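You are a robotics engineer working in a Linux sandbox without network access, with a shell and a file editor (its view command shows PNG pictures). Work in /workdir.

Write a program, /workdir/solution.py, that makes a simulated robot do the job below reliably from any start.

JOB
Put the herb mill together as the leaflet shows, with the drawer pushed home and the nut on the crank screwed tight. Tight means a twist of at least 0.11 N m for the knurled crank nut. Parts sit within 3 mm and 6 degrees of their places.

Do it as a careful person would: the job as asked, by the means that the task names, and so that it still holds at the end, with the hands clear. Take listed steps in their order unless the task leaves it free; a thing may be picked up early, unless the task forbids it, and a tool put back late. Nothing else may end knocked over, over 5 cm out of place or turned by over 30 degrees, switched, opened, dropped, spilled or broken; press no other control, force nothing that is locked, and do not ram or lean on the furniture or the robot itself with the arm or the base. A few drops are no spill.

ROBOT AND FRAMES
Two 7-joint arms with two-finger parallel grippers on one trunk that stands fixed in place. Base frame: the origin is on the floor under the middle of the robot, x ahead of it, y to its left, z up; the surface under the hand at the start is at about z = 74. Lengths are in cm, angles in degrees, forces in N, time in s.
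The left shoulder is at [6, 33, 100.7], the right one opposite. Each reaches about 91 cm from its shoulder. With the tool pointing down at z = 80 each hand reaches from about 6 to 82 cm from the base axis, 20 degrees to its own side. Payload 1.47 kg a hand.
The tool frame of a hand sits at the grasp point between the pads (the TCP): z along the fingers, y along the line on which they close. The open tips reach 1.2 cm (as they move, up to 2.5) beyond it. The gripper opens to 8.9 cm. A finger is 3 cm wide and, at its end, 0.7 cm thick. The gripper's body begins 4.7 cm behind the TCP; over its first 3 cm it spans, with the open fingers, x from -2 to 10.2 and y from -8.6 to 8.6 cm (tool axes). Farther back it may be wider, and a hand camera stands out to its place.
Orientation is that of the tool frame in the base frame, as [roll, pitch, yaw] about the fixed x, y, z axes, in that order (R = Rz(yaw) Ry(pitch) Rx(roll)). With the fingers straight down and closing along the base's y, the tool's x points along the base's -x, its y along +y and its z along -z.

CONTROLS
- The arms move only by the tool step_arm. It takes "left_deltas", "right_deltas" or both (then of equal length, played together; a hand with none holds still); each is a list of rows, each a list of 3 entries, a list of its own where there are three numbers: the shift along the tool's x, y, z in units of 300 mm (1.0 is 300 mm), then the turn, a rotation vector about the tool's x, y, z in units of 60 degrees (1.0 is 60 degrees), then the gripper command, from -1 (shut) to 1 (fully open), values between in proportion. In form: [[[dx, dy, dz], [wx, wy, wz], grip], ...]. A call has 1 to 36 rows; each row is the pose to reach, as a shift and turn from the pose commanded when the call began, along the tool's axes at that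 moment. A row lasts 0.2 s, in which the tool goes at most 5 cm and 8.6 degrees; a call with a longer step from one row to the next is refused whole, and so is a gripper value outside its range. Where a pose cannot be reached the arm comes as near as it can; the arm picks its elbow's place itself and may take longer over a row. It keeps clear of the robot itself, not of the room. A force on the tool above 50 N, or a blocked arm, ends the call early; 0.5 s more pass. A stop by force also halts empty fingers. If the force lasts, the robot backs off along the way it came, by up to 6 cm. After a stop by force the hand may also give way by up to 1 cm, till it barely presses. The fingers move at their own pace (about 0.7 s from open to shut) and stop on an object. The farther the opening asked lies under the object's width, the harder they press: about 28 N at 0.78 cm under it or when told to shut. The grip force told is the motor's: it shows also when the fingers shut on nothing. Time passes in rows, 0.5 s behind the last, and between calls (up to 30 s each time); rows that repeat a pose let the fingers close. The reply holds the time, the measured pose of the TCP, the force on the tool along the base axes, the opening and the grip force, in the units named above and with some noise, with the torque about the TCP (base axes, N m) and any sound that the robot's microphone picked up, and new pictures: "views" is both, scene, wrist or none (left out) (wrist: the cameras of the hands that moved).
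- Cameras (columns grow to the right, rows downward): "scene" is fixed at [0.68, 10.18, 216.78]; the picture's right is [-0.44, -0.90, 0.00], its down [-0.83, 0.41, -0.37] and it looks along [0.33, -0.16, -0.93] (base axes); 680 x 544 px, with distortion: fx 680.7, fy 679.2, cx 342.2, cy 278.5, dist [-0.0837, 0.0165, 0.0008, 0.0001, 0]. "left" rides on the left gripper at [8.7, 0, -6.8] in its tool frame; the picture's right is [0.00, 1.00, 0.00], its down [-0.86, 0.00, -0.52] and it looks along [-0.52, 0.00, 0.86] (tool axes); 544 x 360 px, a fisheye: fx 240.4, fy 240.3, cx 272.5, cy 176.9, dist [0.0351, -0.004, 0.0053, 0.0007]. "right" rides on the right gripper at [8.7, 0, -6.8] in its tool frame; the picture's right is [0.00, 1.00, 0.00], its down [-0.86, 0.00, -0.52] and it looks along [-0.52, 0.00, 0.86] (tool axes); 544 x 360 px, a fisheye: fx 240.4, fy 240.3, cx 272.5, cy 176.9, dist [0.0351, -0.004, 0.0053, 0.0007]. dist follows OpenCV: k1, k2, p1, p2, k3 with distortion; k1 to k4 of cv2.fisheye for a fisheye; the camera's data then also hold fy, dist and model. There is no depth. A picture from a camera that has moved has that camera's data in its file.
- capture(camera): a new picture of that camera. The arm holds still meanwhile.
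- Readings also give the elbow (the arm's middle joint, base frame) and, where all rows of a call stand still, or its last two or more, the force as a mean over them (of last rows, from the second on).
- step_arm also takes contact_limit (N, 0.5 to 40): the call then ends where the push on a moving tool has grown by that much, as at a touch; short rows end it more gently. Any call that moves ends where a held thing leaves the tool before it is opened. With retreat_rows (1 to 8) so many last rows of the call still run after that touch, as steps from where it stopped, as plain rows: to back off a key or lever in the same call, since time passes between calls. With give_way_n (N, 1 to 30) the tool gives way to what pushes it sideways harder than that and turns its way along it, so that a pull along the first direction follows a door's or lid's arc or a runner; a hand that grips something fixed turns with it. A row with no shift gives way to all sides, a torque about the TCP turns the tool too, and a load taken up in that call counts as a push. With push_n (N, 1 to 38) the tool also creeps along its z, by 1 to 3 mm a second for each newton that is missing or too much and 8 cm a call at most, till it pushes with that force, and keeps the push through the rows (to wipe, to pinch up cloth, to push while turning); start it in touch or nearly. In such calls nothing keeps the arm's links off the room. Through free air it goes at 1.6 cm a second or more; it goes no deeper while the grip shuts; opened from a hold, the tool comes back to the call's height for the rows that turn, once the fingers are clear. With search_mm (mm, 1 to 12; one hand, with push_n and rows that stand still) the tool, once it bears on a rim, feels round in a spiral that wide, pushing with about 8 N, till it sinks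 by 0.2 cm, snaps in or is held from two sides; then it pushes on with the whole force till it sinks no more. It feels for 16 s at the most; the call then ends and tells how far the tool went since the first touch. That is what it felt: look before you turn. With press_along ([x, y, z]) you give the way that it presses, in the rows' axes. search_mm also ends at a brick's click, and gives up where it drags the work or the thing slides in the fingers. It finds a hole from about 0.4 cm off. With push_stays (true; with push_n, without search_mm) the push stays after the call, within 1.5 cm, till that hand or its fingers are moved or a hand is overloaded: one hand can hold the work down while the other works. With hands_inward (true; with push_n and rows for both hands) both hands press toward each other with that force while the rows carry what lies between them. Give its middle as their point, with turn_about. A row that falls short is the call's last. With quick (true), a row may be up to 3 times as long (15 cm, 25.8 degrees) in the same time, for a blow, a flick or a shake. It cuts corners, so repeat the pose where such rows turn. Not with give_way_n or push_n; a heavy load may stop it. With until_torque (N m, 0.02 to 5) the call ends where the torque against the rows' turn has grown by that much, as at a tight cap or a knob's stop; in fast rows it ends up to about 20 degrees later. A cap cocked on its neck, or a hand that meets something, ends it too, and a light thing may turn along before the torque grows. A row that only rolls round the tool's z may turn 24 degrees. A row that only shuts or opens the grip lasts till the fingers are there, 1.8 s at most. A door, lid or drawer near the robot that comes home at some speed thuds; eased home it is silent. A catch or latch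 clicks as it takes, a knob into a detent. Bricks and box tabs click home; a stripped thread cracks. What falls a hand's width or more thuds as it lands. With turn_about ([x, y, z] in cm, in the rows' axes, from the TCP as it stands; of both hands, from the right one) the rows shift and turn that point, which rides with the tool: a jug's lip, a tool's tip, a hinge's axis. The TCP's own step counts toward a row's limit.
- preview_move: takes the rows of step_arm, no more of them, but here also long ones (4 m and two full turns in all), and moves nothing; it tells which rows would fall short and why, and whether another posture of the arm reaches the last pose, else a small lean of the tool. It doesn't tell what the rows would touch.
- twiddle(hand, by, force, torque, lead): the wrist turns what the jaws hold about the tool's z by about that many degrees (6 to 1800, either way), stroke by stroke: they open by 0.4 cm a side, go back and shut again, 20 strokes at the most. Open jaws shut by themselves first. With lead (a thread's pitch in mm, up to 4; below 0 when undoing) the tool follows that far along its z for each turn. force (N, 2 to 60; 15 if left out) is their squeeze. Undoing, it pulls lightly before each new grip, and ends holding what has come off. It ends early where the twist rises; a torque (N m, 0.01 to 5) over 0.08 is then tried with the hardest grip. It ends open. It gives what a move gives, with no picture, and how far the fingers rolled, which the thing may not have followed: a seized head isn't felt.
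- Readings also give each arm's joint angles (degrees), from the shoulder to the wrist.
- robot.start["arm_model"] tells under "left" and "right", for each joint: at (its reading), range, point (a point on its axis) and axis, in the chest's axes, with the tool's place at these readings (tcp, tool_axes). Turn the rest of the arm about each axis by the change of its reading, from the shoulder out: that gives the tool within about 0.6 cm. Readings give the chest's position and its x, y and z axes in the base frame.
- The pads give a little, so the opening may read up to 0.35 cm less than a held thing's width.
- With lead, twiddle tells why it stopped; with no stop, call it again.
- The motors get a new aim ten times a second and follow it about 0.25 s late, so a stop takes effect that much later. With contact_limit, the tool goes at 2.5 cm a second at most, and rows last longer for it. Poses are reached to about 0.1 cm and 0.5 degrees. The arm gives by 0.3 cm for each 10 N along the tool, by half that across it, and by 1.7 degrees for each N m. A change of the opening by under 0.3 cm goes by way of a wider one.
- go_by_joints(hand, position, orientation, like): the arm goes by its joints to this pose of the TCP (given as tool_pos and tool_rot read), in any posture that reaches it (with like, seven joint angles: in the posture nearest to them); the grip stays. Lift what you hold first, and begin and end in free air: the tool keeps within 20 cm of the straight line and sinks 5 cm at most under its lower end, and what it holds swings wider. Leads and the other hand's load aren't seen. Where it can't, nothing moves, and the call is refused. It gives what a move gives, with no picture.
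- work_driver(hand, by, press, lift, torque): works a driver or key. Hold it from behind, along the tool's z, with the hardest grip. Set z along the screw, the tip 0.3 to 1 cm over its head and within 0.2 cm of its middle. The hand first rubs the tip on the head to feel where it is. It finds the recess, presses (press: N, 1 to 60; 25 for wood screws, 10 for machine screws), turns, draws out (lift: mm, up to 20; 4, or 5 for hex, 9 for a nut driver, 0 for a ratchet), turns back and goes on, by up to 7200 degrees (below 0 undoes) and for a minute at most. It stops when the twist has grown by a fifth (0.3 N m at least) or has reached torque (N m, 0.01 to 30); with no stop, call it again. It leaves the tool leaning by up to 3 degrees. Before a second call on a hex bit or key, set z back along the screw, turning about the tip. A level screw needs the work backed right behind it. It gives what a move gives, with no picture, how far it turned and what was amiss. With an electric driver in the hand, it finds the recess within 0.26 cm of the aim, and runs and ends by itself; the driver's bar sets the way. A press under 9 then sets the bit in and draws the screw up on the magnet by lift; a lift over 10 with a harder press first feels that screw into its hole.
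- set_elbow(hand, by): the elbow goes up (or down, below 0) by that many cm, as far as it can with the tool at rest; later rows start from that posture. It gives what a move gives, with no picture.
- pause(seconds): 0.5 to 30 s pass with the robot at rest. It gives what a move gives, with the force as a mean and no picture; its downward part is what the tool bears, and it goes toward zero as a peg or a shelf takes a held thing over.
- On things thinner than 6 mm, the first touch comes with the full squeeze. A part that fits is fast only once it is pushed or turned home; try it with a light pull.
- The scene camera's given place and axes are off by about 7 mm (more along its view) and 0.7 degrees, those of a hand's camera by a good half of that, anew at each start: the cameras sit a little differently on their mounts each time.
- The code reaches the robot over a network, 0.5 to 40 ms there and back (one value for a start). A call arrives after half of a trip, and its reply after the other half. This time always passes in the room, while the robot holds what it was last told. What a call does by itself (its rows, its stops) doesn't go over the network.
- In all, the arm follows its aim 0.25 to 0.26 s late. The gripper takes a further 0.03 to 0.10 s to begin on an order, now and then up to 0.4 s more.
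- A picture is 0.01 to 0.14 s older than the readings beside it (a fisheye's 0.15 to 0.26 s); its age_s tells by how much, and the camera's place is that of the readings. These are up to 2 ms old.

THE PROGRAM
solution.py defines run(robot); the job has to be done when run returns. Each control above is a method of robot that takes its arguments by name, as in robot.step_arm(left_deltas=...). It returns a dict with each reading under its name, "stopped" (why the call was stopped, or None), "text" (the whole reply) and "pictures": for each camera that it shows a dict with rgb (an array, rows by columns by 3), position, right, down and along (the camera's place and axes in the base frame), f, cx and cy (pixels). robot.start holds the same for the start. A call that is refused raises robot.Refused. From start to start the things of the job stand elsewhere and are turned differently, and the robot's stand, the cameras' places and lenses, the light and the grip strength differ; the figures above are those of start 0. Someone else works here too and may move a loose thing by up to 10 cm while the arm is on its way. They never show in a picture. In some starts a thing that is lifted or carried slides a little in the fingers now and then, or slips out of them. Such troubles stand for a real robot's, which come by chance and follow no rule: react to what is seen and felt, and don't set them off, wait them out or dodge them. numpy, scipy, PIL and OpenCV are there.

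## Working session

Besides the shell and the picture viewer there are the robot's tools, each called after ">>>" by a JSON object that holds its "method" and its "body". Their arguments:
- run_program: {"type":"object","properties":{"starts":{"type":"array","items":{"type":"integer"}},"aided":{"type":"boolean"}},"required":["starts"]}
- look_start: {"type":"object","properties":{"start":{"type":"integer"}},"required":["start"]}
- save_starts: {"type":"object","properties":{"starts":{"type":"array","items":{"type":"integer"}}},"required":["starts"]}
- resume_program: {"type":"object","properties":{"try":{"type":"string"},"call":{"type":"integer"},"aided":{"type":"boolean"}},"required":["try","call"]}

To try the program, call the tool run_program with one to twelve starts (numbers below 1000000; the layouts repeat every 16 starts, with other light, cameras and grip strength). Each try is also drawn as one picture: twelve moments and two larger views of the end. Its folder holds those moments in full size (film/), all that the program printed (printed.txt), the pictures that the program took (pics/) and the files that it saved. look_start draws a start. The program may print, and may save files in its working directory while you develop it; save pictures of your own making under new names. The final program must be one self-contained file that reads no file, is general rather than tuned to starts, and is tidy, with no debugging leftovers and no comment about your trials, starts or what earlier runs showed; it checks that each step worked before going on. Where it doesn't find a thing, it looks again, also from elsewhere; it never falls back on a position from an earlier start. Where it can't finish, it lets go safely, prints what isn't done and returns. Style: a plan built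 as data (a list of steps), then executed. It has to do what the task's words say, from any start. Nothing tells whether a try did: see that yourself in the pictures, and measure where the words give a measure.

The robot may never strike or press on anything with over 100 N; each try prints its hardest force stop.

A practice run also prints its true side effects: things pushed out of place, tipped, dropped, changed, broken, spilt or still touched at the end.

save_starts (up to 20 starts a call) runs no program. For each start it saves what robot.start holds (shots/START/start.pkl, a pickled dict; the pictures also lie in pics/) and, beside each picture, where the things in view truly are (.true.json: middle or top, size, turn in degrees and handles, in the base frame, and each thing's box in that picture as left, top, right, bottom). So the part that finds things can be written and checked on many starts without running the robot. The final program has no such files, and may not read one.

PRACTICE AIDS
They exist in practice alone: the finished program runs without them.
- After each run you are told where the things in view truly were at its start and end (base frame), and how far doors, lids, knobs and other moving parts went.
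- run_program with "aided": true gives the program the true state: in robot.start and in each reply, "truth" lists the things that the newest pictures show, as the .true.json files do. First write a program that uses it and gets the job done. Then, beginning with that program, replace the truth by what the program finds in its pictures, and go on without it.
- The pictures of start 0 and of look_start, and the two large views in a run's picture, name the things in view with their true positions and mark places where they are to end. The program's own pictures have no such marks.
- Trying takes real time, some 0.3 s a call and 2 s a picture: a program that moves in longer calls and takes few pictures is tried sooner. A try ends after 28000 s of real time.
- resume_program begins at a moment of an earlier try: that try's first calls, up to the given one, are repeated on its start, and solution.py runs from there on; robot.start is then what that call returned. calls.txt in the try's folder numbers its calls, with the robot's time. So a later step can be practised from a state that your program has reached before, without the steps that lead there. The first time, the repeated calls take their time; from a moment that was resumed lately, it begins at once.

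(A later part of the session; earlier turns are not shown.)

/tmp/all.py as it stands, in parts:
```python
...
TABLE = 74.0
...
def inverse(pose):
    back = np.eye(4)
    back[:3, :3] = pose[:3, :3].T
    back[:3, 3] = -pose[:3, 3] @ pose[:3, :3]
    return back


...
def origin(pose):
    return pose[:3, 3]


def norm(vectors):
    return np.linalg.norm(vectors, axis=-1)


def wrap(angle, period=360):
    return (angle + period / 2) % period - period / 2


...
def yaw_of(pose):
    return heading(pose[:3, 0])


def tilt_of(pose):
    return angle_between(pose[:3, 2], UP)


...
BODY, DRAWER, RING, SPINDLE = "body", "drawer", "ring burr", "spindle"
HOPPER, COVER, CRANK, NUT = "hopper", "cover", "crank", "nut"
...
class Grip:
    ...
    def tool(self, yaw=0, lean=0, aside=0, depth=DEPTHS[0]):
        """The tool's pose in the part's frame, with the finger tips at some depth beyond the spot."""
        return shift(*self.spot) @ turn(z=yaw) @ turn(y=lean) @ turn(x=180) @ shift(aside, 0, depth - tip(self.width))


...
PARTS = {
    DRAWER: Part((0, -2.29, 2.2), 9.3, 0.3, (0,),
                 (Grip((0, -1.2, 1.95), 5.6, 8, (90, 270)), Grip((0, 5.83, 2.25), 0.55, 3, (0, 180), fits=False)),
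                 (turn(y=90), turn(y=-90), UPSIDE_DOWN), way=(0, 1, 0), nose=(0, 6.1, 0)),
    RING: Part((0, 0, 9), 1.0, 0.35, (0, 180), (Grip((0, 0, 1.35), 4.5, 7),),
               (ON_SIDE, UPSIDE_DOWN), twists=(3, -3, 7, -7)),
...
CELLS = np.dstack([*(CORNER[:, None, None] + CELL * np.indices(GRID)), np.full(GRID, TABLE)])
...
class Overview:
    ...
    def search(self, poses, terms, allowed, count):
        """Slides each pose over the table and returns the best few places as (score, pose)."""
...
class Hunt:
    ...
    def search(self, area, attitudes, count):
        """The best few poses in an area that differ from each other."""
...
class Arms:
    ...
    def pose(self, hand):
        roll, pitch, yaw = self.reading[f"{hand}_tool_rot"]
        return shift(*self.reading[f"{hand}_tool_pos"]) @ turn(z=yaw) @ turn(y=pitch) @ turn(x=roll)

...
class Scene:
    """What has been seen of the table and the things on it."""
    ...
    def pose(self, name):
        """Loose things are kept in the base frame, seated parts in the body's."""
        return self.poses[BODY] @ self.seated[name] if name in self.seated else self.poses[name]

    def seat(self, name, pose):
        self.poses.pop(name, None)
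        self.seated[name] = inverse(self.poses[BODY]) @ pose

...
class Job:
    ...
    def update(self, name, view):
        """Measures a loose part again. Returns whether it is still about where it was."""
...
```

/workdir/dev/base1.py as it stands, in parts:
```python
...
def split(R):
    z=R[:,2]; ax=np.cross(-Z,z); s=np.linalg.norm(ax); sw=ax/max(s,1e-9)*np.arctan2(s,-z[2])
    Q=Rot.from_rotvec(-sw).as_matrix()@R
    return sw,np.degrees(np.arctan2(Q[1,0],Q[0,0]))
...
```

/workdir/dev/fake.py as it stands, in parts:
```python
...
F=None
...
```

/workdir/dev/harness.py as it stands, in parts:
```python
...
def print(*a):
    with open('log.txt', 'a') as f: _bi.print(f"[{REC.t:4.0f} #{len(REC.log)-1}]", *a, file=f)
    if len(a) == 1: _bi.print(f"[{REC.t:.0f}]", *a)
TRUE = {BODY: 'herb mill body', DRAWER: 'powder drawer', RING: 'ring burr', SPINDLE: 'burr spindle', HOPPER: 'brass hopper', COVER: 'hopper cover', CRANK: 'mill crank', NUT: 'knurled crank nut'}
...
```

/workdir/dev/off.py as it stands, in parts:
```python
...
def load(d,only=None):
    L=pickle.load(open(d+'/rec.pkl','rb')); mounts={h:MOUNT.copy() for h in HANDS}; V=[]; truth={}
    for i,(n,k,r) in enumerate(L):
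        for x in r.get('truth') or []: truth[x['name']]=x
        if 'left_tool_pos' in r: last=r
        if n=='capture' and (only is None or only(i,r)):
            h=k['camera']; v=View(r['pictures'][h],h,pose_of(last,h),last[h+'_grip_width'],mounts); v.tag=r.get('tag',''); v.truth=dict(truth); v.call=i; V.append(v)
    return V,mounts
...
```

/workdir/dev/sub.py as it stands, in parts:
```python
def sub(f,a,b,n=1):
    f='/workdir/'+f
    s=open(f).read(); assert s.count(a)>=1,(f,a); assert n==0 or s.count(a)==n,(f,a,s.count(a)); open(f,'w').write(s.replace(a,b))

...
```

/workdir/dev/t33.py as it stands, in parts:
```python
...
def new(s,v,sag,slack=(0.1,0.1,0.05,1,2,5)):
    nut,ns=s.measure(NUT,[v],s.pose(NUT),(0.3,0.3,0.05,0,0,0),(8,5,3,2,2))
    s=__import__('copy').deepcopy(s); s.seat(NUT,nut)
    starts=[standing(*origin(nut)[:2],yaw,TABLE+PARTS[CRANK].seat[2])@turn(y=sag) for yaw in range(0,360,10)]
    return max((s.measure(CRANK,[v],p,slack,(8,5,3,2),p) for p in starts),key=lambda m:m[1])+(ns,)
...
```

```bash
cd /workdir && cat > dev/t34.py <<'EOF'
from t33 import *
rows=[]
for d in sorted(glob.glob('/workdir/runs/02[124]_start*')):
    if not os.path.exists(d+'/rec.pkl'): continue
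    M=pickle.load(open(d+'/meas.pkl','rb'))
    V,mounts=load(d,lambda i,r:'find_crank' in r.get('tag',''))
    for v in V:
        m=[m for m in M if m[0]==v.call and m[1]=='find_crank' and m[2]==CRANK]
        if not m: continue
        m=m[0]; s=Scene(); s.poses,s.seated,s.stand=dict(m[6]),dict(m[7]),m[9]; mounts.update(m[8])
        t=v.truth[TRUE[CRANK]]
        if t['tilt']>20: continue
        loose=s.pose(NUT)[2,3]>TABLE+PARTS[NUT].seat[2]+0.2
        p,sup,ns=new(s,v,8*loose)
        hub=origin(inverse(s.pose(BODY))@s.pose(CRANK))
        rows.append((loose,m[5][1],sup,ns,wrap(yaw_of(m[5][0])-t['yaw']),wrap(yaw_of(p)-t['yaw']),t['tilt'],tilt_of(p),norm(hub[:2])))
        print(d[-8:],v.call,np.array(rows[-1]),flush=True)
R=np.array(rows,float); print('min',R.min(0)); print('max',R.max(0)); print('std tight',R[R[:,0]==0].std(0))
EOF
cd dev && timeout 570 python3 t34.py | tail -90
```

```text
start125 344 [ 0.    0.64  0.65  0.82 -0.69 -0.45  0.    1.31  0.36]
start125 355 [ 0.    0.76  0.77  0.9  -0.02  0.06  0.    0.29  0.17]
start125 364 [0.   0.71 0.7  0.86 0.54 0.45 0.   2.29 0.12]
start127 264 [1.   0.59 0.59 0.86 0.31 0.24 8.   8.59 0.06]
start127 335 [0.   0.62 0.62 0.87 0.24 0.01 0.   2.65 0.1 ]
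start127 347 [ 0.    0.64  0.64  0.86 -0.13 -0.14  0.    0.3   0.04]
start127 359 [ 0.    0.71  0.71  0.85  0.   -0.08  0.    1.09  0.  ]
start128 224 [1.   0.61 0.62 0.77 0.11 0.04 8.   7.63 0.14]
start128 296 [0.   0.65 0.63 0.79 0.73 0.45 0.   3.38 0.06]
start128 308 [0.   0.66 0.67 0.78 0.52 0.6  0.   0.74 0.1 ]
start130 245 [ 1.    0.61  0.61  0.77 -0.3  -0.25  9.    9.62  0.28]
start130 312 [0.   0.55 0.61 0.77 0.33 0.05 0.   4.09 0.29]
start130 321 [0.   0.78 0.8  0.82 0.53 0.5  0.   0.42 0.08]
start132 330 [1.   0.54 0.55 0.78 0.23 0.24 9.   9.23 0.05]
start132 402 [ 0.    0.57  0.58  0.72 -0.23 -0.35  0.    1.08  0.09]
start132 414 [ 0.    0.57  0.58  0.78  0.08 -0.04  0.    0.9   0.15]
start132 423 [ 0.    0.6   0.7   0.77 -0.5  -0.48  0.    0.79  0.09]
start133 252 [ 1.    0.79  0.78  0.81 -0.11 -0.14  9.    7.94  0.14]
start133 322 [0.   0.66 0.66 0.83 0.35 0.17 0.   1.65 0.11]
start133 334 [0.   0.74 0.73 0.89 0.24 0.24 0.   1.46 0.13]
start133 345 [ 0.    0.8   0.78  0.85 -0.84 -0.78  0.    0.51  0.07]
start136 394 [ 1.    0.67  0.68  0.91 -0.33 -0.3   8.    8.02  0.34]
start136 466 [ 0.    0.64  0.61  0.82 -0.49 -0.33  0.    1.67  0.14]
start136 478 [ 0.    0.68  0.67  0.86 -0.5  -0.5   0.    1.24  0.17]
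start136 490 [0.   0.7  0.7  0.84 0.06 0.13 0.   0.22 0.11]
start139 381 [ 1.    0.44  0.71  0.81 -0.04 -0.04  8.    6.89  0.56]
start139 453 [0.   0.49 0.56 0.78 0.46 0.12 0.   4.7  0.38]
start139 465 [ 0.    0.67  0.68  0.79 -0.37 -0.19  0.    0.08  0.07]
start139 477 [0.   0.77 0.77 0.77 0.29 0.24 0.   1.04 0.04]
start146 397 [ 1.    0.71  0.71  0.76 -0.54 -0.57  8.    6.97  0.05]
start146 465 [ 0.    0.55  0.59  0.84 -2.02 -0.36  0.    3.65  0.07]
start146 477 [ 0.    0.81  0.8   0.78 -0.3  -0.27  0.    0.6   0.22]
start146 486 [0.   0.8  0.79 0.84 0.31 0.23 0.   0.8  0.05]
start155 413 [1.   0.71 0.7  0.81 0.17 0.17 8.   7.57 0.3 ]
start155 485 [0.   0.57 0.56 0.74 0.2  0.27 0.   3.67 0.  ]
start155 497 [ 0.    0.68  0.69  0.77 -0.23 -0.19  0.    1.26  0.12]
start155 509 [ 0.    0.82  0.82  0.77 -0.12 -0.17  0.    0.46  0.02]
start160 276 [ 1.    0.66  0.66  0.81 -0.51 -0.56  9.    8.39  0.05]
start160 347 [0.   0.58 0.59 0.77 0.7  0.42 0.   3.59 0.17]
start160 358 [0.   0.76 0.76 0.78 0.49 0.46 0.   0.5  0.17]
start161 332 [1.   0.65 0.66 0.77 0.28 0.29 8.   8.61 0.37]
start161 399 [ 0.    0.58  0.6   0.78  0.05 -0.16  0.    3.2   0.1 ]
start161 408 [ 0.    0.71  0.72  0.8  -0.34 -0.33  0.    0.98  0.14]
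start161 417 [ 0.    0.78  0.78  0.83 -0.29 -0.3   0.    0.11  0.04]
start162 255 [ 1.    0.7   0.7   0.85 -0.22 -0.2   8.    8.38  0.28]
start162 323 [0.   0.61 0.6  0.8  0.13 0.13 0.   2.14 0.1 ]
start162 334 [0.   0.82 0.82 0.81 0.32 0.31 0.   0.51 0.06]
start163 472 [1.   0.64 0.64 0.79 0.63 0.59 8.   9.73 0.03]
start163 544 [0.   0.72 0.71 0.86 0.4  0.34 0.   0.23 0.1 ]
start163 556 [0.   0.71 0.71 0.82 0.04 0.16 0.   0.54 0.11]
start163 568 [ 0.    0.86  0.86  0.81 -0.29 -0.3   0.    0.52  0.05]
start164 439 [1.   0.47 0.67 0.86 0.54 0.25 8.   7.76 0.33]
start164 508 [ 0.    0.63  0.63  0.83 -0.11 -0.02  0.    3.17  0.24]
start164 517 [0.   0.69 0.71 0.81 0.63 0.6  0.   0.3  0.08]
start164 527 [0.   0.75 0.78 0.84 0.27 0.18 0.   0.33 0.15]
start165 348 [ 1.    0.65  0.65  0.79 -0.06 -0.13  8.    6.49  0.16]
start165 419 [0.   0.49 0.45 0.8  0.13 0.78 0.   3.11 0.05]
start165 431 [ 0.    0.6   0.62  0.8  -0.96 -0.83  1.    0.56  0.13]
start165 441 [ 0.    0.68  0.65  0.8  -0.56 -0.43  0.    1.08  0.08]
start166 422 [ 1.    0.63  0.67  0.8   0.   -0.05  9.   10.08  0.1 ]
start166 493 [0.   0.61 0.61 0.76 0.81 0.71 0.   3.94 0.14]
start166 505 [0.   0.68 0.68 0.8  0.64 0.65 0.   0.84 0.07]
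start167 306 [1.   0.7  0.7  0.8  0.25 0.31 8.   7.66 0.22]
start167 374 [0.   0.58 0.55 0.79 1.2  0.97 0.   2.42 0.13]
start167 386 [0.   0.64 0.64 0.78 0.05 0.19 0.   0.3  0.04]
start168 231 [ 1.    0.62  0.62  0.76 -0.87 -1.11  8.    8.8   0.33]
start168 301 [ 0.    0.55  0.55  0.79 -0.24 -0.14  1.    3.12  0.04]
start168 310 [ 0.    0.61  0.61  0.81 -1.35 -1.13  0.    1.62  0.06]
start168 321 [ 0.    0.62  0.58  0.8  -0.51 -0.3   0.    1.37  0.07]
start169 257 [ 1.    0.64  0.68  0.76 -0.11  0.01  8.    6.96  0.26]
start169 322 [ 0.    0.52  0.57  0.67 -0.94 -0.72  1.    0.68  0.19]
start169 334 [ 0.    0.62  0.64  0.75  0.09 -0.08  0.    1.14  0.09]
start169 345 [ 0.    0.68  0.67  0.75 -0.11 -0.05  0.    2.54  0.07]
start170 222 [ 1.    0.75  0.75  0.82 -0.33 -0.36  8.    8.74  0.2 ]
start170 288 [ 0.    0.57  0.59  0.79 -0.17  0.79  0.    4.24  0.1 ]
start170 297 [ 0.    0.7   0.69  0.83 -0.23 -0.16  0.    0.25  0.01]
start171 394 [1.   0.64 0.64 0.78 0.09 0.12 8.   7.7  0.06]
start171 466 [ 0.    0.55  0.53  0.78 -0.04  0.02  0.    4.05  0.03]
start171 478 [ 0.    0.61  0.66  0.76 -0.95 -0.72  0.    0.68  0.09]
start171 487 [0.   0.77 0.77 0.75 0.18 0.2  0.   0.94 0.04]
start176 265 [ 1.    0.67  0.66  0.76 -0.15 -0.1   9.    7.36  0.08]
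start176 337 [0.   0.55 0.52 0.78 0.48 0.34 0.   2.8  0.13]
start176 347 [ 0.    0.66  0.68  0.79 -0.05 -0.03  0.    0.1   0.15]
start177 263 [1.   0.53 0.53 0.79 0.55 0.39 8.   8.4  0.14]
start177 329 [0.   0.55 0.56 0.78 0.57 0.6  0.   4.95 0.21]
start177 341 [0.   0.64 0.65 0.8  0.38 0.45 0.   0.44 0.1 ]
start177 353 [ 0.    0.69  0.7   0.8  -0.29 -0.22  0.    0.3   0.14]
min [ 0.    0.41  0.45  0.67 -2.02 -1.13  0.    0.08  0.  ]
max [ 1.    0.86  0.86  0.92  1.2   0.97  9.   10.08  0.56]
std tight [0.   0.09 0.09 0.04 0.53 0.42 0.21 1.33 0.07]
```

```bash
cd /workdir && python3 - <<'EOF'
import glob,re,collections,numpy as np
S=collections.defaultdict(list); Z=collections.defaultdict(list)
for f in sorted(glob.glob('runs/02[0124]_*/log.txt')):
    for l in open(f):
        m=re.search(r'measure (\w+) ([a-z ]+?) (\d\.\d\d) .*moved \[([^]]*)\]',l)
        if m:
            S[m[1],m[2]].append(float(m[3]))
            if m[1]=='check_seat': Z[m[2]].append([float(x) for x in m[4].split()])
for k in sorted(S): a=np.sort(S[k]); print(k,len(a),a[:6],np.median(a))
for k,z in Z.items(): z=np.array(z); print(k,'z',np.sort(z[:,2])[[0,1,2,-3,-2,-1]],'xy',np.sort(np.hypot(z[:,0],z[:,1]))[-4:].round(2))
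EOF
```

```text
('check_body', 'body') 191 [0.47 0.51 0.51 0.52 0.52 0.53] 0.76
('check_in_hand', 'cover') 93 [0.18 0.22 0.24 0.32 0.33 0.33] 0.73
('check_in_hand', 'crank') 108 [0.28 0.3  0.31 0.32 0.33 0.35] 0.68
('check_in_hand', 'drawer') 174 [0.15 0.18 0.19 0.19 0.19 0.2 ] 0.46
('check_in_hand', 'hopper') 192 [0.16 0.18 0.18 0.18 0.19 0.19] 0.39
('check_in_hand', 'nut') 79 [0.29 0.34 0.35 0.36 0.42 0.5 ] 0.8
('check_in_hand', 'ring burr') 117 [0.25 0.25 0.26 0.27 0.29 0.29] 0.64
('check_in_hand', 'spindle') 194 [0.25 0.28 0.3  0.3  0.31 0.32] 0.48
('check_seat', 'cover') 36 [0.68 0.68 0.69 0.71 0.71 0.71] 0.77
('check_seat', 'crank') 35 [0.38 0.52 0.52 0.54 0.58 0.59] 0.64
('check_seat', 'hopper') 36 [0.68 0.71 0.71 0.72 0.72 0.73] 0.78
('check_seat', 'ring burr') 36 [0.71 0.72 0.74 0.75 0.76 0.76] 0.81
('check_seat', 'spindle') 75 [0.43 0.46 0.52 0.54 0.54 0.54] 0.66
('find_crank', 'crank') 140 [0.08 0.09 0.1  0.1  0.1  0.1 ] 0.64
('find_crank', 'nut') 127 [0.54 0.67 0.72 0.73 0.74 0.75] 0.8
('inspect', 'cover') 34 [0.63 0.65 0.66 0.68 0.68 0.68] 0.72
('inspect', 'crank') 34 [0.47 0.48 0.49 0.5  0.51 0.52] 0.595
('inspect', 'hopper') 34 [0.6  0.63 0.65 0.66 0.67 0.68] 0.73
('inspect', 'nut') 34 [0.72 0.73 0.73 0.75 0.75 0.77] 0.81
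('present', 'body') 72 [0.46 0.51 0.53 0.57 0.63 0.66] 0.77
('push_drawer_home', 'drawer') 36 [0.54 0.58 0.59 0.59 0.59 0.62] 0.69
('study_body', 'body') 26 [0.7  0.7  0.71 0.71 0.72 0.72] 0.73
('update', 'cover') 97 [0.6  0.62 0.63 0.64 0.67 0.69] 0.86
('update', 'crank') 134 [0.   0.59 0.61 0.62 0.64 0.64] 0.8
('update', 'drawer') 128 [0.04 0.05 0.07 0.15 0.23 0.48] 0.72
('update', 'hopper') 87 [0.08 0.12 0.64 0.65 0.68 0.7 ] 0.81
('update', 'nut') 89 [0.5  0.55 0.56 0.56 0.58 0.58] 0.78
('update', 'ring burr') 126 [0.   0.21 0.58 0.59 0.6  0.62] 0.72
('update', 'spindle') 80 [0.51 0.53 0.55 0.56 0.56 0.56] 0.68
ring burr z [-0.23 -0.18 -0.12  0.13  0.15  0.17] xy [0.12 0.13 0.15 0.16]
spindle z [-0.03  0.    0.    0.53  0.54  0.54] xy [0.14 0.15 0.17 0.24]
hopper z [-0.09 -0.07 -0.04  0.17  0.19  0.19] xy [0.15 0.15 0.17 0.23]
cover z [-0.08 -0.06 -0.03  0.18  0.19  0.31] xy [0.13 0.13 0.16 0.16]
crank z [-0.63 -0.45 -0.26  0.23  0.34  0.43] xy [0.35 0.36 0.42 0.58]
```

```bash
cd /workdir/dev && cat ik.py && cat fake.py && cat all.sh
```

```text
from off import *
st=pickle.load(open('/workdir/shots/0/start.pkl','rb')); AM=st['arm_model']
class Arm:
    def __init__(s,h):
        m=AM[h]; s.h=h; J=m['joints'] if 'joints' in m else None
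        s.at=np.array(m['at']); s.p=np.array(m['point'],float); s.a=np.array(m['axis'],float); s.a/=norm(s.a)[:,None]
        s.T0=np.eye(4); s.T0[:3,3]=m['tcp']; A=np.array(m['tool_axes']).T; u,_,v=np.linalg.svd(A); s.T0[:3,:3]=u@v; s.C=shift(0,0,100.7)
    def fk(s,q):
        T=s.C.copy(); P=[];A=[]
        for p,a,d in zip(s.p,s.a,q-s.at):
            P.append(place(T,p)); A.append(T[:3,:3]@a); T=T@shift(*p)@turn(*a*d)@shift(*-p)
        return T@s.T0,np.array(P),np.array(A)
    def ik(s,q,G,W=np.ones(7),k=0):
        q=np.array(q,float)
        for it in range(6):
            T,P,A=s.fk(q); e=np.r_[(origin(G)-origin(T))/100,np.radians(turn_of(G@inverse(T)))]
            if norm(e)<2e-4: break
            J=np.vstack([np.cross(A,(origin(T)-P)/100).T,A.T])*W
            q+=np.degrees(W*(J.T@np.linalg.solve(J@J.T+1e-5*np.eye(6),e)))
        return q
ARM={h:Arm(h) for h in HANDS}
if __name__=='__main__':
    L=pickle.load(open('/workdir/runs/015_start0/rec.pkl','rb')); last=L[0][2]
    for i,(n,k,r) in enumerate(L[:180]):
        if n=='step_arm':
            for h in HANDS:
                if h+'_deltas' in k and len(k[h+'_deltas'])>8 and 'contact_limit' not in k:
                    q=np.array(last[h+'_joint angles']); B=ARM[h].fk(q)[0]
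                    for a,b,g in k[h+'_deltas']: q=ARM[h].ik(q,B@shift(*np.array(a)*30)@turn(*np.array(b)*60))
                    print(i,h,np.round(last[h+'_joint angles']),np.round(r[h+'_joint angles']),np.round(q-r[h+'_joint angles']),np.round(ARM[h].fk(q)[1][3]-r[h+'_elbow']))
        if 'left_elbow' in r: last=r
"""kinematic stand-in: vision replaced by truth"""
from off import *
import off, copy, traceback
from scipy.spatial.transform import Rotation as Rot
from ik import ARM
SC={}
for k in (0,1): SC.update(pickle.load(open(f'/tmp/scenes{k}.pkl','rb')))
SC={int(d.split('start')[1])%16:v for d,v in SC.items()}
cal=pickle.load(open('/tmp/cal.pkl','rb'))
LENS=dict(f=240.4,fy=240.3,cx=272.5,cy=176.9,dist=[0.0351,-0.004,0.0053,0.0007])
class Refused(Exception): pass
DROP=float(os.environ.get('DROP',0)); TUMBLE=float(os.environ.get('TUMBLE',.5))
class Fake:
    Refused=Refused
    def __init__(s,lay,seed=0,verbose=False):
        s.D,s.T=SC[lay]; s.rng=np.random.default_rng(seed+100*lay); s.verbose=verbose
        s.P={n:p.copy() for n,p in s.D['poses'].items()}; s.P[BODY]=true_pose(BODY,s.T)
        if is_flat(s.P[RING]): s.P[RING]=true_pose(RING,s.T)
        st=pickle.load(open(f'/workdir/shots/{lay}/start.pkl','rb'))
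        s.tool={h:pose_of(st,h) for h in HANDS}; s.aim=dict(s.tool); s.w={h:8.9 for h in HANDS}; s.hold={}; s.t=0; s.calls=0; s.pics=0; s.notes=[]; s.turned=0; s.on=set(); s.drops=0; s.shoved=None; s.fall=1e9; s.minsep=99
        s.q={h:ARM[h].ik(np.array(st[h+'_joint angles']),s.tool[h]) for h in HANDS}; s.ey=(0,''); s.qmax=np.zeros(7); s.gos=0; s.side=(0,'')
        if seed: s.displace()
        s.start=s.reply(None)
    def displace(s):
        n=s.rng.choice([DRAWER,RING,HOPPER,COVER,CRANK,NUT,BODY])
        S=Scene(); S.__dict__.update(s.D); S.poses=s.P
        for _ in range(200):
            p=shift(*s.rng.uniform(3,10)*towards(s.rng.uniform(0,360)))@s.P[n]@turn(z=s.rng.uniform(-25,25)); pts=place(p,SHAPES[n].points); g=S.ground[cells_of(pts)]
            if g.max()==g.min()<75 and (S.heights(0.5,[n])[cells_of(pts)]<75).all() if setattr(S,'complete',True) is None else 0:
                if S.table[cells_of(pts)].all() and (n!=BODY or g.max()==74): s.P[n]=standing(*origin(p)[:2],yaw_of(p),g.max()); s.note(f'displaced {n}',False); return
    def context(s):
        tag=sys._getframe(); names=[]
        while tag: names.append(tag.f_code.co_name); tag=tag.f_back
        return names
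    def scene(s):
        S=Scene(); S.__dict__.update(s.D); S.poses=s.P; S.seated={}; S.complete=True; return S
    def settle(s,n):
        p=s.P[n]
        if norm((origin(p)-origin(s.P[BODY]))[:2])<(8 if n==DRAWER else 1) or tilt_of(p)<1:
            if tilt_of(p)<1: s.P[n]=standing(*origin(p)[:2],yaw_of(p),p[2,3])
            return
        mid=place(p,SHAPES[n].middle); att=min([np.eye(4),*PARTS[n].fallen],key=lambda a:abs(tilt_of(a)-tilt_of(p))+(0 if n not in (CRANK,DRAWER) else angle_between(a[2,:3],p[2,:3])))
        yaw=min(range(0,360,2),key=lambda y:angle_between((turn(z=y)@att)[:3,2],p[:3,2])+(0 if n not in (CRANK,DRAWER) and tilt_of(att)>1 else angle_between((turn(z=y)@att)[:3,0],p[:3,0])))
        s.P[n]=lying(n,att,*mid[:2],yaw,s.D['ground'][cells_of(mid)])
        if tilt_of(att)<.1: s.P[n]=standing(*origin(s.P[n])[:2],yaw_of(s.P[n]),s.D['ground'][cells_of(mid)])
        s.note(f'settled {n} from tilt {tilt_of(p):.0f} to {tilt_of(s.P[n]):.0f}')
    def drop(s,n):
        s.drops+=1; S=s.scene(); H=S.heights(0.0,[n]); mid=place(s.P[n],SHAPES[n].middle)
        A=PARTS[n].fallen*(n!=DRAWER); att=np.eye(4) if n!=SPINDLE and (not A or s.rng.random()>TUMBLE) else A[s.rng.integers(len(A))]
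        for k in range(999):
            xy=mid[:2]+s.rng.normal(size=2)*(1.5+k*.05); p=lying(n,att,*xy,s.rng.uniform(0,360)); pts=place(p,SHAPES[n].points); g=H[cells_of(pts)]
            if g.max()==g.min()<75 and S.table[cells_of(pts)].all():
                s.P[n]=shift(z=g.max()-74)@p
                if tilt_of(att)<.1: s.P[n]=standing(*origin(p)[:2],yaw_of(p),g.max())
                s.note(f'dropped {n} at {origin(s.P[n]).round()} tilt {tilt_of(att):.0f}'); return
    def note(s,m,bad=True):
        if m not in s.notes[-3:]: s.notes.append(m)
        if s.verbose: print(f'[{s.t:.0f}]',m)
    def reply(s,stopped,text=''):
        r=dict(time=s.t,stopped=stopped,text=text)
        for h in HANDS:
            r[h+'_tool_pos']=origin(s.tool[h]).tolist(); r[h+'_tool_rot']=Rot.from_matrix(s.tool[h][:3,:3]).as_euler('xyz',degrees=True).tolist(); r[h+'_grip_width']=s.w[h]; r[h+'_joint angles']=s.q[h].tolist(); r[h+'_elbow']=ARM[h].fk(s.q[h])[1][3].tolist()
            r[h+'_ft_force']=[0,0,0]; r[h+'_ft_torque']=[0,0,0]
        return r
    def capture(s,camera): s.pics+=1; s.t+=.5; return dict(pictures={camera:dict(rgb=np.zeros((360,544,3),np.uint8),**LENS)})
    def things(s,skip):
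        return [(n,SHAPES[n],p) for n,p in s.P.items() if n not in skip]+[('stand',STAND,s.D['stand'])]
    def collide(s,h,careful):
        held=s.hold.get(h); cl=place(s.tool[h],hand_cloud(round(s.w[h],1)))
        tag=sys._getframe(); names=[]
        while tag: names.append(tag.f_code.co_name); tag=tag.f_back
        ctx='/'.join(n for n in names[::-1] if hasattr(Job,n))
        if os.environ.get('FAST'): return ctx
        for what,pts in [('hand',cl)]+([(held[0],place(s.P[held[0]],SHAPES[held[0]].skin(.4)))] if held else []):
            if (s.D['ground'][cells_of(pts)]-pts[:,2]).max()>(0.02 if what=='hand' else .45): s.note(f'HIT {h} {what} ground in {ctx}')
            for n,sh,p in s.things([held[0]] if held else []):
                if what!='hand' and (careful or (n=='stand' and what==SPINDLE) or not names.count('travel')): continue
                if norm(pts-origin(p)).min()<15 and sh.holds(place(inverse(p),pts),-.08).any():
                    if n==BODY and 'draw_body' in ctx and 'travel' not in ctx or n==DRAWER and 'push_drawer' in ctx and 'travel' not in ctx: continue
                    if ctx.endswith('shove') and n==s.shoved: continue
                    s.note(f'HIT {h} {what} {n} in {ctx}')
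        o=place(s.tool[OTHER[h]],hand_cloud(round(s.w[OTHER[h]],1)))[::9]
        if norm(origin(s.tool['left'])-origin(s.tool['right']))<45:
            from scipy.spatial import cKDTree
            d=cKDTree(o).query(cl[::5])[0].min(); s.minsep=min(s.minsep,d)
            if d<1: s.note(f'HANDS {d:.0f} in {ctx}')
        return ctx
    def step_arm(s,left_deltas=None,right_deltas=None,**o):
        s.calls+=1; R={h:r for h,r in (('left',left_deltas),('right',right_deltas)) if r}; base=dict(s.aim); stopped=None; text=''
        for h,r in R.items():
            assert 1<=len(r)<=36; prev=np.eye(4)
            for a,b,g in r:
                p=shift(*np.array(a)*30)@turn(*np.array(b)*60); d=inverse(prev)@p; rv=turn_of(d); prev=p
                if norm(origin(d))>5 or norm(rv)>(24 if norm(rv[:2])<.01 else 8.6): raise Refused(f'step too long {origin(d)} {rv}')
        for i in range(len(next(iter(R.values())))):
            dt=.2
            for h,r in R.items():
                a,b,g=r[i]; p=base[h]@shift(*np.array(a)*30)@turn(*np.array(b)*60); d=origin(p)-origin(s.tool[h])
                if 'contact_limit' in o: dt=max(dt,norm(d)/2.5)
                if norm(wrist_of(h,p))>63.8: text='out of reach'; s.note(f'FAR {h} {norm(wrist_of(h,p)):.0f} '+s.collide(h,1))
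                if abs(twist(h,p))>170 and s.calls>2: s.note(f'TWIST {h} '+s.collide(h,1))
                held=s.hold.get(h)
                if held:
                    n,rel=held; q=p@rel
                    if 'contact_limit' in o:
                        onmill=norm((origin(q)-origin(s.P[BODY]))[:2])<1 and n!=DRAWER
                        floor=TABLE+(PARTS[n].seat[2]+(.82 if n==NUT else 0)) if onmill else 75 if n==SPINDLE and tilt_of(q)<5 else s.D['ground'][cells_of(origin(q))]
                        low=q[2,3] if tilt_of(q)<1 else place(q,SHAPES[n].points)[:,2].min()
                        if low<floor and d[2]<-.01: p=shift(z=floor-low)@p; stopped='force'
                        if n==NUT and onmill and d[2]>0 and s.turned>100: p=s.tool[h]; stopped='force'
                    if n==NUT and norm((origin(q)-origin(s.P[BODY]))[:2])<1:
                        by=turn_of(inverse(s.tool[h])@p)[2]; s.turned+=by
                        if s.turned>2300 and 'until_torque' in o: stopped='torque'
                        if s.turned>2600 and 'until_torque' not in o: s.P[CRANK]=shift(*origin(s.P[CRANK]))@turn(z=yaw_of(s.P[CRANK])-by)
                    s.P[n]=p@rel
                s.tool[h]=s.aim[h]=p; want=(g+1)/2*8.9
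                if held and ('contact_limit' not in o) and s.P[held[0]][2,3]>TABLE+3 and 'travel' in s.context(): s.fall-=1
                if held and want>s.w[h]: del s.hold[h]; s.w[h]=want; s.settle(held[0])
                elif held and s.fall<0: del s.hold[h]; s.w[h]=0; s.drop(held[0]); stopped='left the tool'
                elif not held:
                    if want<s.w[h]-.01 and len(r)==1:
                        for n in list(PARTS)[::-1]:
                            for gr in sorted(PARTS[n].grips,key=lambda g:-g.width):
                                loc=place(inverse(s.P[n]),place(p,(0,0,tip(gr.width))))
                                if norm(loc-gr.spot)<1.25 and want<gr.width<s.w[h] and h not in s.hold: s.hold[h]=(n,inverse(p)@s.P[n]); s.w[h]=gr.width; s.t+=.7; s.fall=s.rng.integers(3,16) if s.rng.random()<DROP and s.drops<3 else 1e9
                    if h not in s.hold: s.w[h]=want
                ctx=s.collide(h,'contact_limit' in o); s.follow(h,ctx)
                if ctx.endswith('draw_body') and abs(d[2])<.01 and not o and norm(d)<.61 and len(r)>2:
                    s.pushed=getattr(s,'pushed',0)+norm(d)
                    if s.pushed>1.3: s.P[BODY]=shift(*d)@s.P[BODY]
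                if ctx.endswith('descend') and 'contact_limit' in o: s.pushed=0
                if ctx.endswith('shove') and 'contact_limit' in o:
                    s.pushed+=norm(d)
                    if s.pushed>1: s.P[s.shoved]=shift(*d)@s.P[s.shoved]
                if ctx.endswith('push_drawer_home') and 'contact_limit' in o and abs(d[2])<.01:
                    y=place(inverse(s.P[BODY]),origin(p))[1]+7.55
                    if y>-2.29: s.tool[h]=s.aim[h]=shift(*(-2.29-y)*s.P[BODY][:3,1])@p; y=-2.29; stopped='force'
                    s.P[DRAWER]=s.P[BODY]@shift(0,max(y,place(inverse(s.P[BODY]),origin(s.P[DRAWER]))[1]),2.2)
            s.t+=dt
            if stopped: break
        s.t+=.5
        return s.reply(stopped,text)
    def follow(s,h,ctx):
        s.q[h]=q=ARM[h].ik(s.q[h],s.tool[h]); P=ARM[h].fk(q)[1]
        if s.calls<3: return
        seg=P[5]+np.linspace(0,1,30)[:,None]*(P[3]-P[5])
        if seg[:,2].min()<102:
            for n,sh,p in s.things([s.hold[h][0]] if h in s.hold else []):
                pts=place(p,sh.points)
                if pts[:,2].max()>seg[:,2].min()-6:
                    d=norm(pts[:,None]-seg).min()
                    if d<5.5: s.note(f'FOREARM {h} {n} {d:.0f} {ctx}')
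        s.qmax=np.maximum(s.qmax,np.abs(q))
        if h=='left': s.ey=max(s.ey,(P[3][1],ctx))
        n=np.cross(UP,P[4]-SHOULDER[h]); s.side=max(s.side,(abs((P[3]-SHOULDER[h])@n/norm(n)),ctx))
        if s.verbose>1: print(h,ctx,origin(s.tool[h]),q.round(),P[3].round())
    def go_by_joints(s,hand,position,orientation,like):
        G=shift(*position)@turn(z=orientation[2])@turn(y=orientation[1])@turn(x=orientation[0]); q=np.array(like,float)
        for p in between(ARM[hand].fk(q)[0],G,3,8): q=ARM[hand].ik(q,p)
        if s.verbose: print('GO',hand,s.q[hand].round(),q.round())
        s.t+=1+np.abs(q-s.q[hand]).max()/40; s.q[hand]=q; s.tool[hand]=s.aim[hand]=G; s.gos+=1; s.calls+=1
        return s.reply(None)
    def set_elbow(s,hand,by):
        q=s.q[hand]; W=np.ones(7)
        for _ in range(200):
            T,P,A=ARM[hand].fk(q); J=np.vstack([np.cross(A,(origin(T)-P)/100).T,A.T]); n=np.linalg.svd(J)[2][-1]
            z=[ARM[hand].fk(q+k*n)[1][3][2] for k in (-2,0,2)]; k=int(np.argmax(z))
            if k==1: break
            q=ARM[hand].ik(q+2*(k-1)*n,s.tool[hand])
        if s.verbose: print('ELBOW',hand,s.q[hand].round(),q.round())
        s.q[hand]=q; s.t+=2; s.gos+=100; return s.reply(None)
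    def twiddle(s,hand,**o): s.t+=10; s.turned=3000; s.hold.pop(hand,None); s.w[hand]=3.6; return s.reply('the twist at the wrist rose to the torque asked for')
F=None
def measure(self,name,views,pose,slack,reaches=(5,3,2,2),pivot=None,held=()):
    p=F.P[name]; vis=any(v.shows(place(p,SHAPES[name].points)).mean()>.25 for v in views)
    if not vis: F.note(f'UNSEEN {name} {max(v.shows(place(p,SHAPES[name].points)).mean() for v in views):.2f} in {sys._getframe(1).f_code.co_name} {[x[0] for x in F.hold.values()]}')
    if name in (HOPPER,COVER,NUT) and tilt_of(p)<.1 and tilt_of(pose)<.1: p=standing(*origin(p)[:2],yaw_of(pose),p[2,3])
    if name==CRANK and abs(wrap(yaw_of(p)-yaw_of(pose)))>12: return pose,.1
    return (p.copy(),.8) if norm(origin(p)-origin(pose))<1.6 else (pose,.1)
def map_table(self,views):
    for k in ('ground','table','bare','boards'): setattr(self,k,F.D[k])
    F.t+=2.5
def find_parts(self,views):
    F.t+=12
    for n in PARTS:
        self.poses.pop(n,None)
        if n not in self.seated and n not in self.fallen: self.poses[n]=F.P[n].copy()
    if SPINDLE in self.poses and is_flat(self.poses[SPINDLE]): self.square_with_board()
    return [n for n in PARTS if n not in self.poses and n not in self.seated]
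def hunt(self,name,views,point,radius):
    F.t+=8; return [(.4,.8,F.P[name].copy()) if norm((place(F.P[name],SHAPES[name].middle)-point)[:2])<radius else (0,.1,np.eye(4))]
Scene.suspects=lambda s,name,v:[place(F.P[name],SHAPES[name].middle)+(2,2,0)]
Scene.hunt=hunt; Scene.measure=measure; Scene.map_table=map_table; Scene.find_parts=find_parts; Scene.search_body=lambda s,v:F.P[BODY].copy(); Scene.best_turn=lambda s,n,v,p,c:p
off.fit=lambda views,shape,pose,*a,**k:(F.P[BODY].copy(),.8)
off.label_evidence=lambda v,b:float(b[:3,0]@F.P[BODY][:3,0])
def go(lay,seed=0,verbose=False):
    global F
    F=Fake(lay,seed,verbose); off.print=lambda m:F.note('> '+m); t=time.time(); log=[]
    for k in ('pick','draw_body','put_down','shove'):
        if not hasattr(Job,'_'+k):
            setattr(Job,'_'+k,getattr(Job,k))
    def pick(s,name,goals,fitting):
        r=s._pick(name,goals,fitting)
        if r: log.append(f"{name[:3]}{'' if fitting else '~'}{s.held.hand[0].upper()}"+(f"{tilt_of(turn(x=180)@s.held.tool):.0f}" if tilt_of(turn(x=180)@s.held.tool)>1 else ''))
        return r
    def draw(s,site,hand,a,b): log.append(f'push{hand[0].upper()}{norm(origin(site)-origin(s.scene.pose(BODY))):.0f}'); return s._draw_body(site,hand,a,b)
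    def shove(s,name):
        h,a,b=plan_shove(s.scene,name); log.append(f'SHOVE{h[0].upper()}{tilt_of(turn(x=180)@a):.0f}'); F.shoved=name; s._shove(name); F.shoved=None
    if not hasattr(Job,'_insert'): Job._insert=Job.insert; Job._let_go=Job.let_go
    failed=set()
    def insert(s,seat,lead):
        n=s.held.name
        if os.environ.get('FAIL') and n not in failed and 'put_down' not in F.context(): failed.add(n); raise Setback('test')
        return s._insert(seat,lead)
    def let_go(s):
        if s.held: log.append('LETGO-'+s.held.name)
        s._let_go()
    Job.insert=insert; Job.let_go=let_go
    Job.shove=shove; Job.pick=pick; Job.draw_body=draw
    try: run(F)
    except Exception: F.note(traceback.format_exc())
    B=F.P[BODY]; e=max(norm(origin(F.P[n])-place(B,PARTS[n].seat)) for n in PARTS)
    print(f'L{lay} s{seed} t={F.t:.0f} calls={F.calls} pics={F.pics} cpu={time.time()-t:.0f} err={e:.2f} crank={wrap(yaw_of(F.P[CRANK])-yaw_of(B)):.0f} site=({B[0,3]:.0f},{B[1,3]:.0f}) sep={F.minsep:.0f}',' '.join(log))
    print(f'      elbow y {F.ey[0]:.0f} {F.ey[1]} | side {F.side[0]:.0f} {F.side[1]} | qmax {F.qmax.round()} gos {F.gos}')
    for m in F.notes[:24]:
        if 'put together' not in m: print('      ',m)
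    sys.stdout.flush()
if __name__=='__main__':
    for seed in eval(sys.argv[2]) if len(sys.argv)>2 else [0]:
        for lay in eval(sys.argv[1]): go(lay,seed,int(sys.argv[3]) if len(sys.argv)>3 else 0)
#!/bin/bash
cd /workdir/dev
A="${2:-range(16)}"
(OMP_NUM_THREADS=1 python3 fake.py "list($A)[0::2]" "${1:-[0]}" > /tmp/f0.txt 2>&1 & OMP_NUM_THREADS=1 python3 fake.py "list($A)[1::2]" "${1:-[0]}" > /tmp/f1.txt 2>&1; wait); cat /tmp/f0.txt /tmp/f1.txt | grep -v "HANDS 1 in tighten\|: test$\|elbow y\|slipped out of the fingers$" | sed 's/slide_drawer_in/sdi/g; s/bring\///g; s/\/travel//g' | cut -c1-300
```

```bash
cd /workdir/dev && python3 - <<'EOF'
from sub import sub
sub('dev/fake.py' if False else '/workdir/dev/fake.py',"        if h=='left': s.ey=max(s.ey,(P[3][1],ctx))\n","""        if h=='left':
            s.ey=max(s.ey,(P[3][1],ctx)); W=CELLS[100,:,1][s.D['ground'][100]>TABLE+35].min(initial=77)
            s.gw=min(getattr(s,'gw',(99,)),(round(W-P[5][1]),ctx,origin(s.tool[h]).round().tolist())); s.ge=min(getattr(s,'ge',(99,)),(round(W-max(P[2][1],P[3][1])),ctx,origin(s.tool[h]).round().tolist()))
""")
sub('/workdir/dev/fake.py',"    for m in F.notes[:24]:","    if F.gw[0]<14: print('       WALL wrist',F.gw)\n    if F.ge[0]<12: print('       WALL elb',F.ge)\n    for m in F.notes[:24]:")
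EOF
cat sub.py; FAST=1 DROP=0.35 timeout 570 ./all.sh '[0,1]' | grep -v "dropped\|settled\|displaced" | cut -c1-200
```

```text
def sub(f,a,b,n=1):
    f='/workdir/'+f
    s=open(f).read(); assert s.count(a)>=1,(f,a); assert n==0 or s.count(a)==n,(f,a,s.count(a)); open(f,'w').write(s.replace(a,b))

def cut(f,a,b,new):
    f='/workdir/'+f; s=open(f).read(); assert s.count(a)==1,(a,s.count(a)); i=s.index(a); j=s.index(b,i+1) if b else len(s); open(f,'w').write(s[:i]+new+s[j:])Traceback (most recent call last):
  File "<stdin>", line 2, in <module>
  File "/workdir/dev/sub.py", line 3, in sub
    s=open(f).read(); assert s.count(a)>=1,(f,a); assert n==0 or s.count(a)==n,(f,a,s.count(a)); open(f,'w').write(s.replace(a,b))
      ~~~~^^^
FileNotFoundError: [Errno 2] No such file or directory: '/workdir//workdir/dev/fake.py'
```

```bash
cd /workdir/dev && pgrep -af fake.py; pkill -f fake.py; python3 - <<'EOF'
from sub import sub
sub('dev/fake.py',"        if h=='left': s.ey=max(s.ey,(P[3][1],ctx))\n","""        if h=='left':
            s.ey=max(s.ey,(P[3][1],ctx)); W=CELLS[100,:,1][s.D['ground'][100]>TABLE+35].min(initial=77)
            s.gw=min(getattr(s,'gw',(99,)),(round(W-P[5][1]),ctx,origin(s.tool[h]).round().tolist())); s.ge=min(getattr(s,'ge',(99,)),(round(W-max(P[2][1],P[3][1])),ctx,origin(s.tool[h]).round().tolist()))
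""")
sub('dev/fake.py',"    for m in F.notes[:24]:","    if F.gw[0]<14: print('       WALL wrist',F.gw)\n    if F.ge[0]<12: print('       WALL elb',F.ge)\n    for m in F.notes[:24]:")
EOF
grep -c "WALL" fake.py; cat /tmp/f0.txt /tmp/f1.txt | grep -c "^L"; ls /tmp/scenes*.pkl /tmp/cal.pkl; (FAST=1 DROP=0.35 ./all.sh '[0]' > /tmp/base0.txt 2>&1 &) ; sleep 420; cat /tmp/f0.txt /tmp/f1.txt | grep "^L\|WALL" | cut -c1-200
```

```text
2
17
/tmp/cal.pkl
/tmp/scenes0.pkl
/tmp/scenes1.pkl
L0 s0 t=802 calls=272 pics=97 cpu=33 err=0.07 crank=4 site=(47,0) sep=99 pushR10 dra~L draL draL rinR spiL spiL70 hopR covR craR craL nutR
L2 s0 t=894 calls=312 pics=105 cpu=78 err=0.07 crank=4 site=(51,5) sep=99 cra~L pushL9 dra~L draR draL rinL spiL hopR hopR hop~R148 hop~R45 hopL covR craL nutR
L4 s0 t=818 calls=290 pics=98 cpu=90 err=0.07 crank=4 site=(59,-4) sep=99 rin~R dra~R8 draL rinL rin~R180 rin~L148 rinL spiL hopR covR craR nutR nut~R8 nutR
L6 s0 t=755 calls=256 pics=92 cpu=39 err=0.07 crank=3 site=(54,-3) sep=99 dra~L draR rin~L16 rinL rin~L135 rinL spiL hopL covR craR nutR
L8 s0 t=765 calls=272 pics=92 cpu=21 err=0.07 crank=4 site=(43,10) sep=99 dra~L dra~L draR rinL spiL hopL covR covR craL cra~L craR nut~R16 nutR
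L10 s0 t=893 calls=295 pics=106 cpu=32 err=0.07 crank=4 site=(51,9) sep=99 hop~L pushL9 draL rinL spiL spi~L90 spiR70 spi~R110 spiL70 hopR covR craR nutR
L12 s0 t=787 calls=276 pics=94 cpu=44 err=0.07 crank=4 site=(45,-0) sep=99 draL rin~L8 rinL rin~L148 rinL spiL hopR covR cra~R craR cra~R8 craR nutR
L14 s0 t=903 calls=322 pics=108 cpu=59 err=0.07 crank=4 site=(51,10) sep=99 dra~L cra~L pushL19 draL draL rin~L16 rinL spiL hopR cov~R16 covR craR nutR nut~R122 nut~R nutR
L1 s0 t=850 calls=293 pics=103 cpu=38 err=0.07 crank=3 site=(57,0) sep=99 pushR12 draL rin~L24 rinL rinL spiL spiL70 hopR cov~R8 covR cra~R16 craL nutR nutR
L3 s0 t=913 calls=298 pics=104 cpu=53 err=0.07 crank=4 site=(58,-1) sep=99 hop~R draL rinL spiL spi~L90 spiR70 spiL70 spi~L110 spiL70 hopL covR cra~L8 craR nutR
L5 s0 t=897 calls=300 pics=105 cpu=148 err=0.07 crank=4 site=(51,9) sep=99 pushL10 draL rin~L8 rinL spiL hopR cov~L8 covR cov~L148 cov~R110 cov~R148 covR craL nutR
L7 s0 t=981 calls=329 pics=114 cpu=76 err=0.07 crank=4 site=(53,7) sep=99 rin~L cra~L pushL21 draL rinL spiL spiL70 hopR cov~L24 cov~R122 cov~L110 cov~R110 covR craR nut~R8 nutR
L9 s0 t=871 calls=295 pics=105 cpu=31 err=0.07 crank=4 site=(57,-1) sep=99 rin~R pushR9 draL rinL rinR spiL spiL70 hopR covR craR cra~R90 cra~L70 craL nutR
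L11 s0 t=890 calls=299 pics=105 cpu=57 err=0.07 crank=4 site=(55,-4) sep=99 pushR12 draL dra~R draR rin~L16 rin~L148 rin~R70 rinL spiL hopR covR cra~R craR nutR
```

```bash
cd /workdir && pgrep -af fake.py; cat /tmp/f0.txt /tmp/f1.txt | grep -c "^L"; grep -h "WALL" /tmp/f0.txt /tmp/f1.txt; grep -n "flank\|SIDESTEPS\|CRANK_SAG" src/*.py; mkdir -p bak023 && cp src/*.py bak023/; ls -la solution.py solution_batch023.py.bak
```

```text
16
-rw-r--r-- 1 agent agent 113231 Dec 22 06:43 solution.py
-rw-r--r-- 1 agent agent 107419 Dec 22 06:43 solution_batch023.py.bak
```

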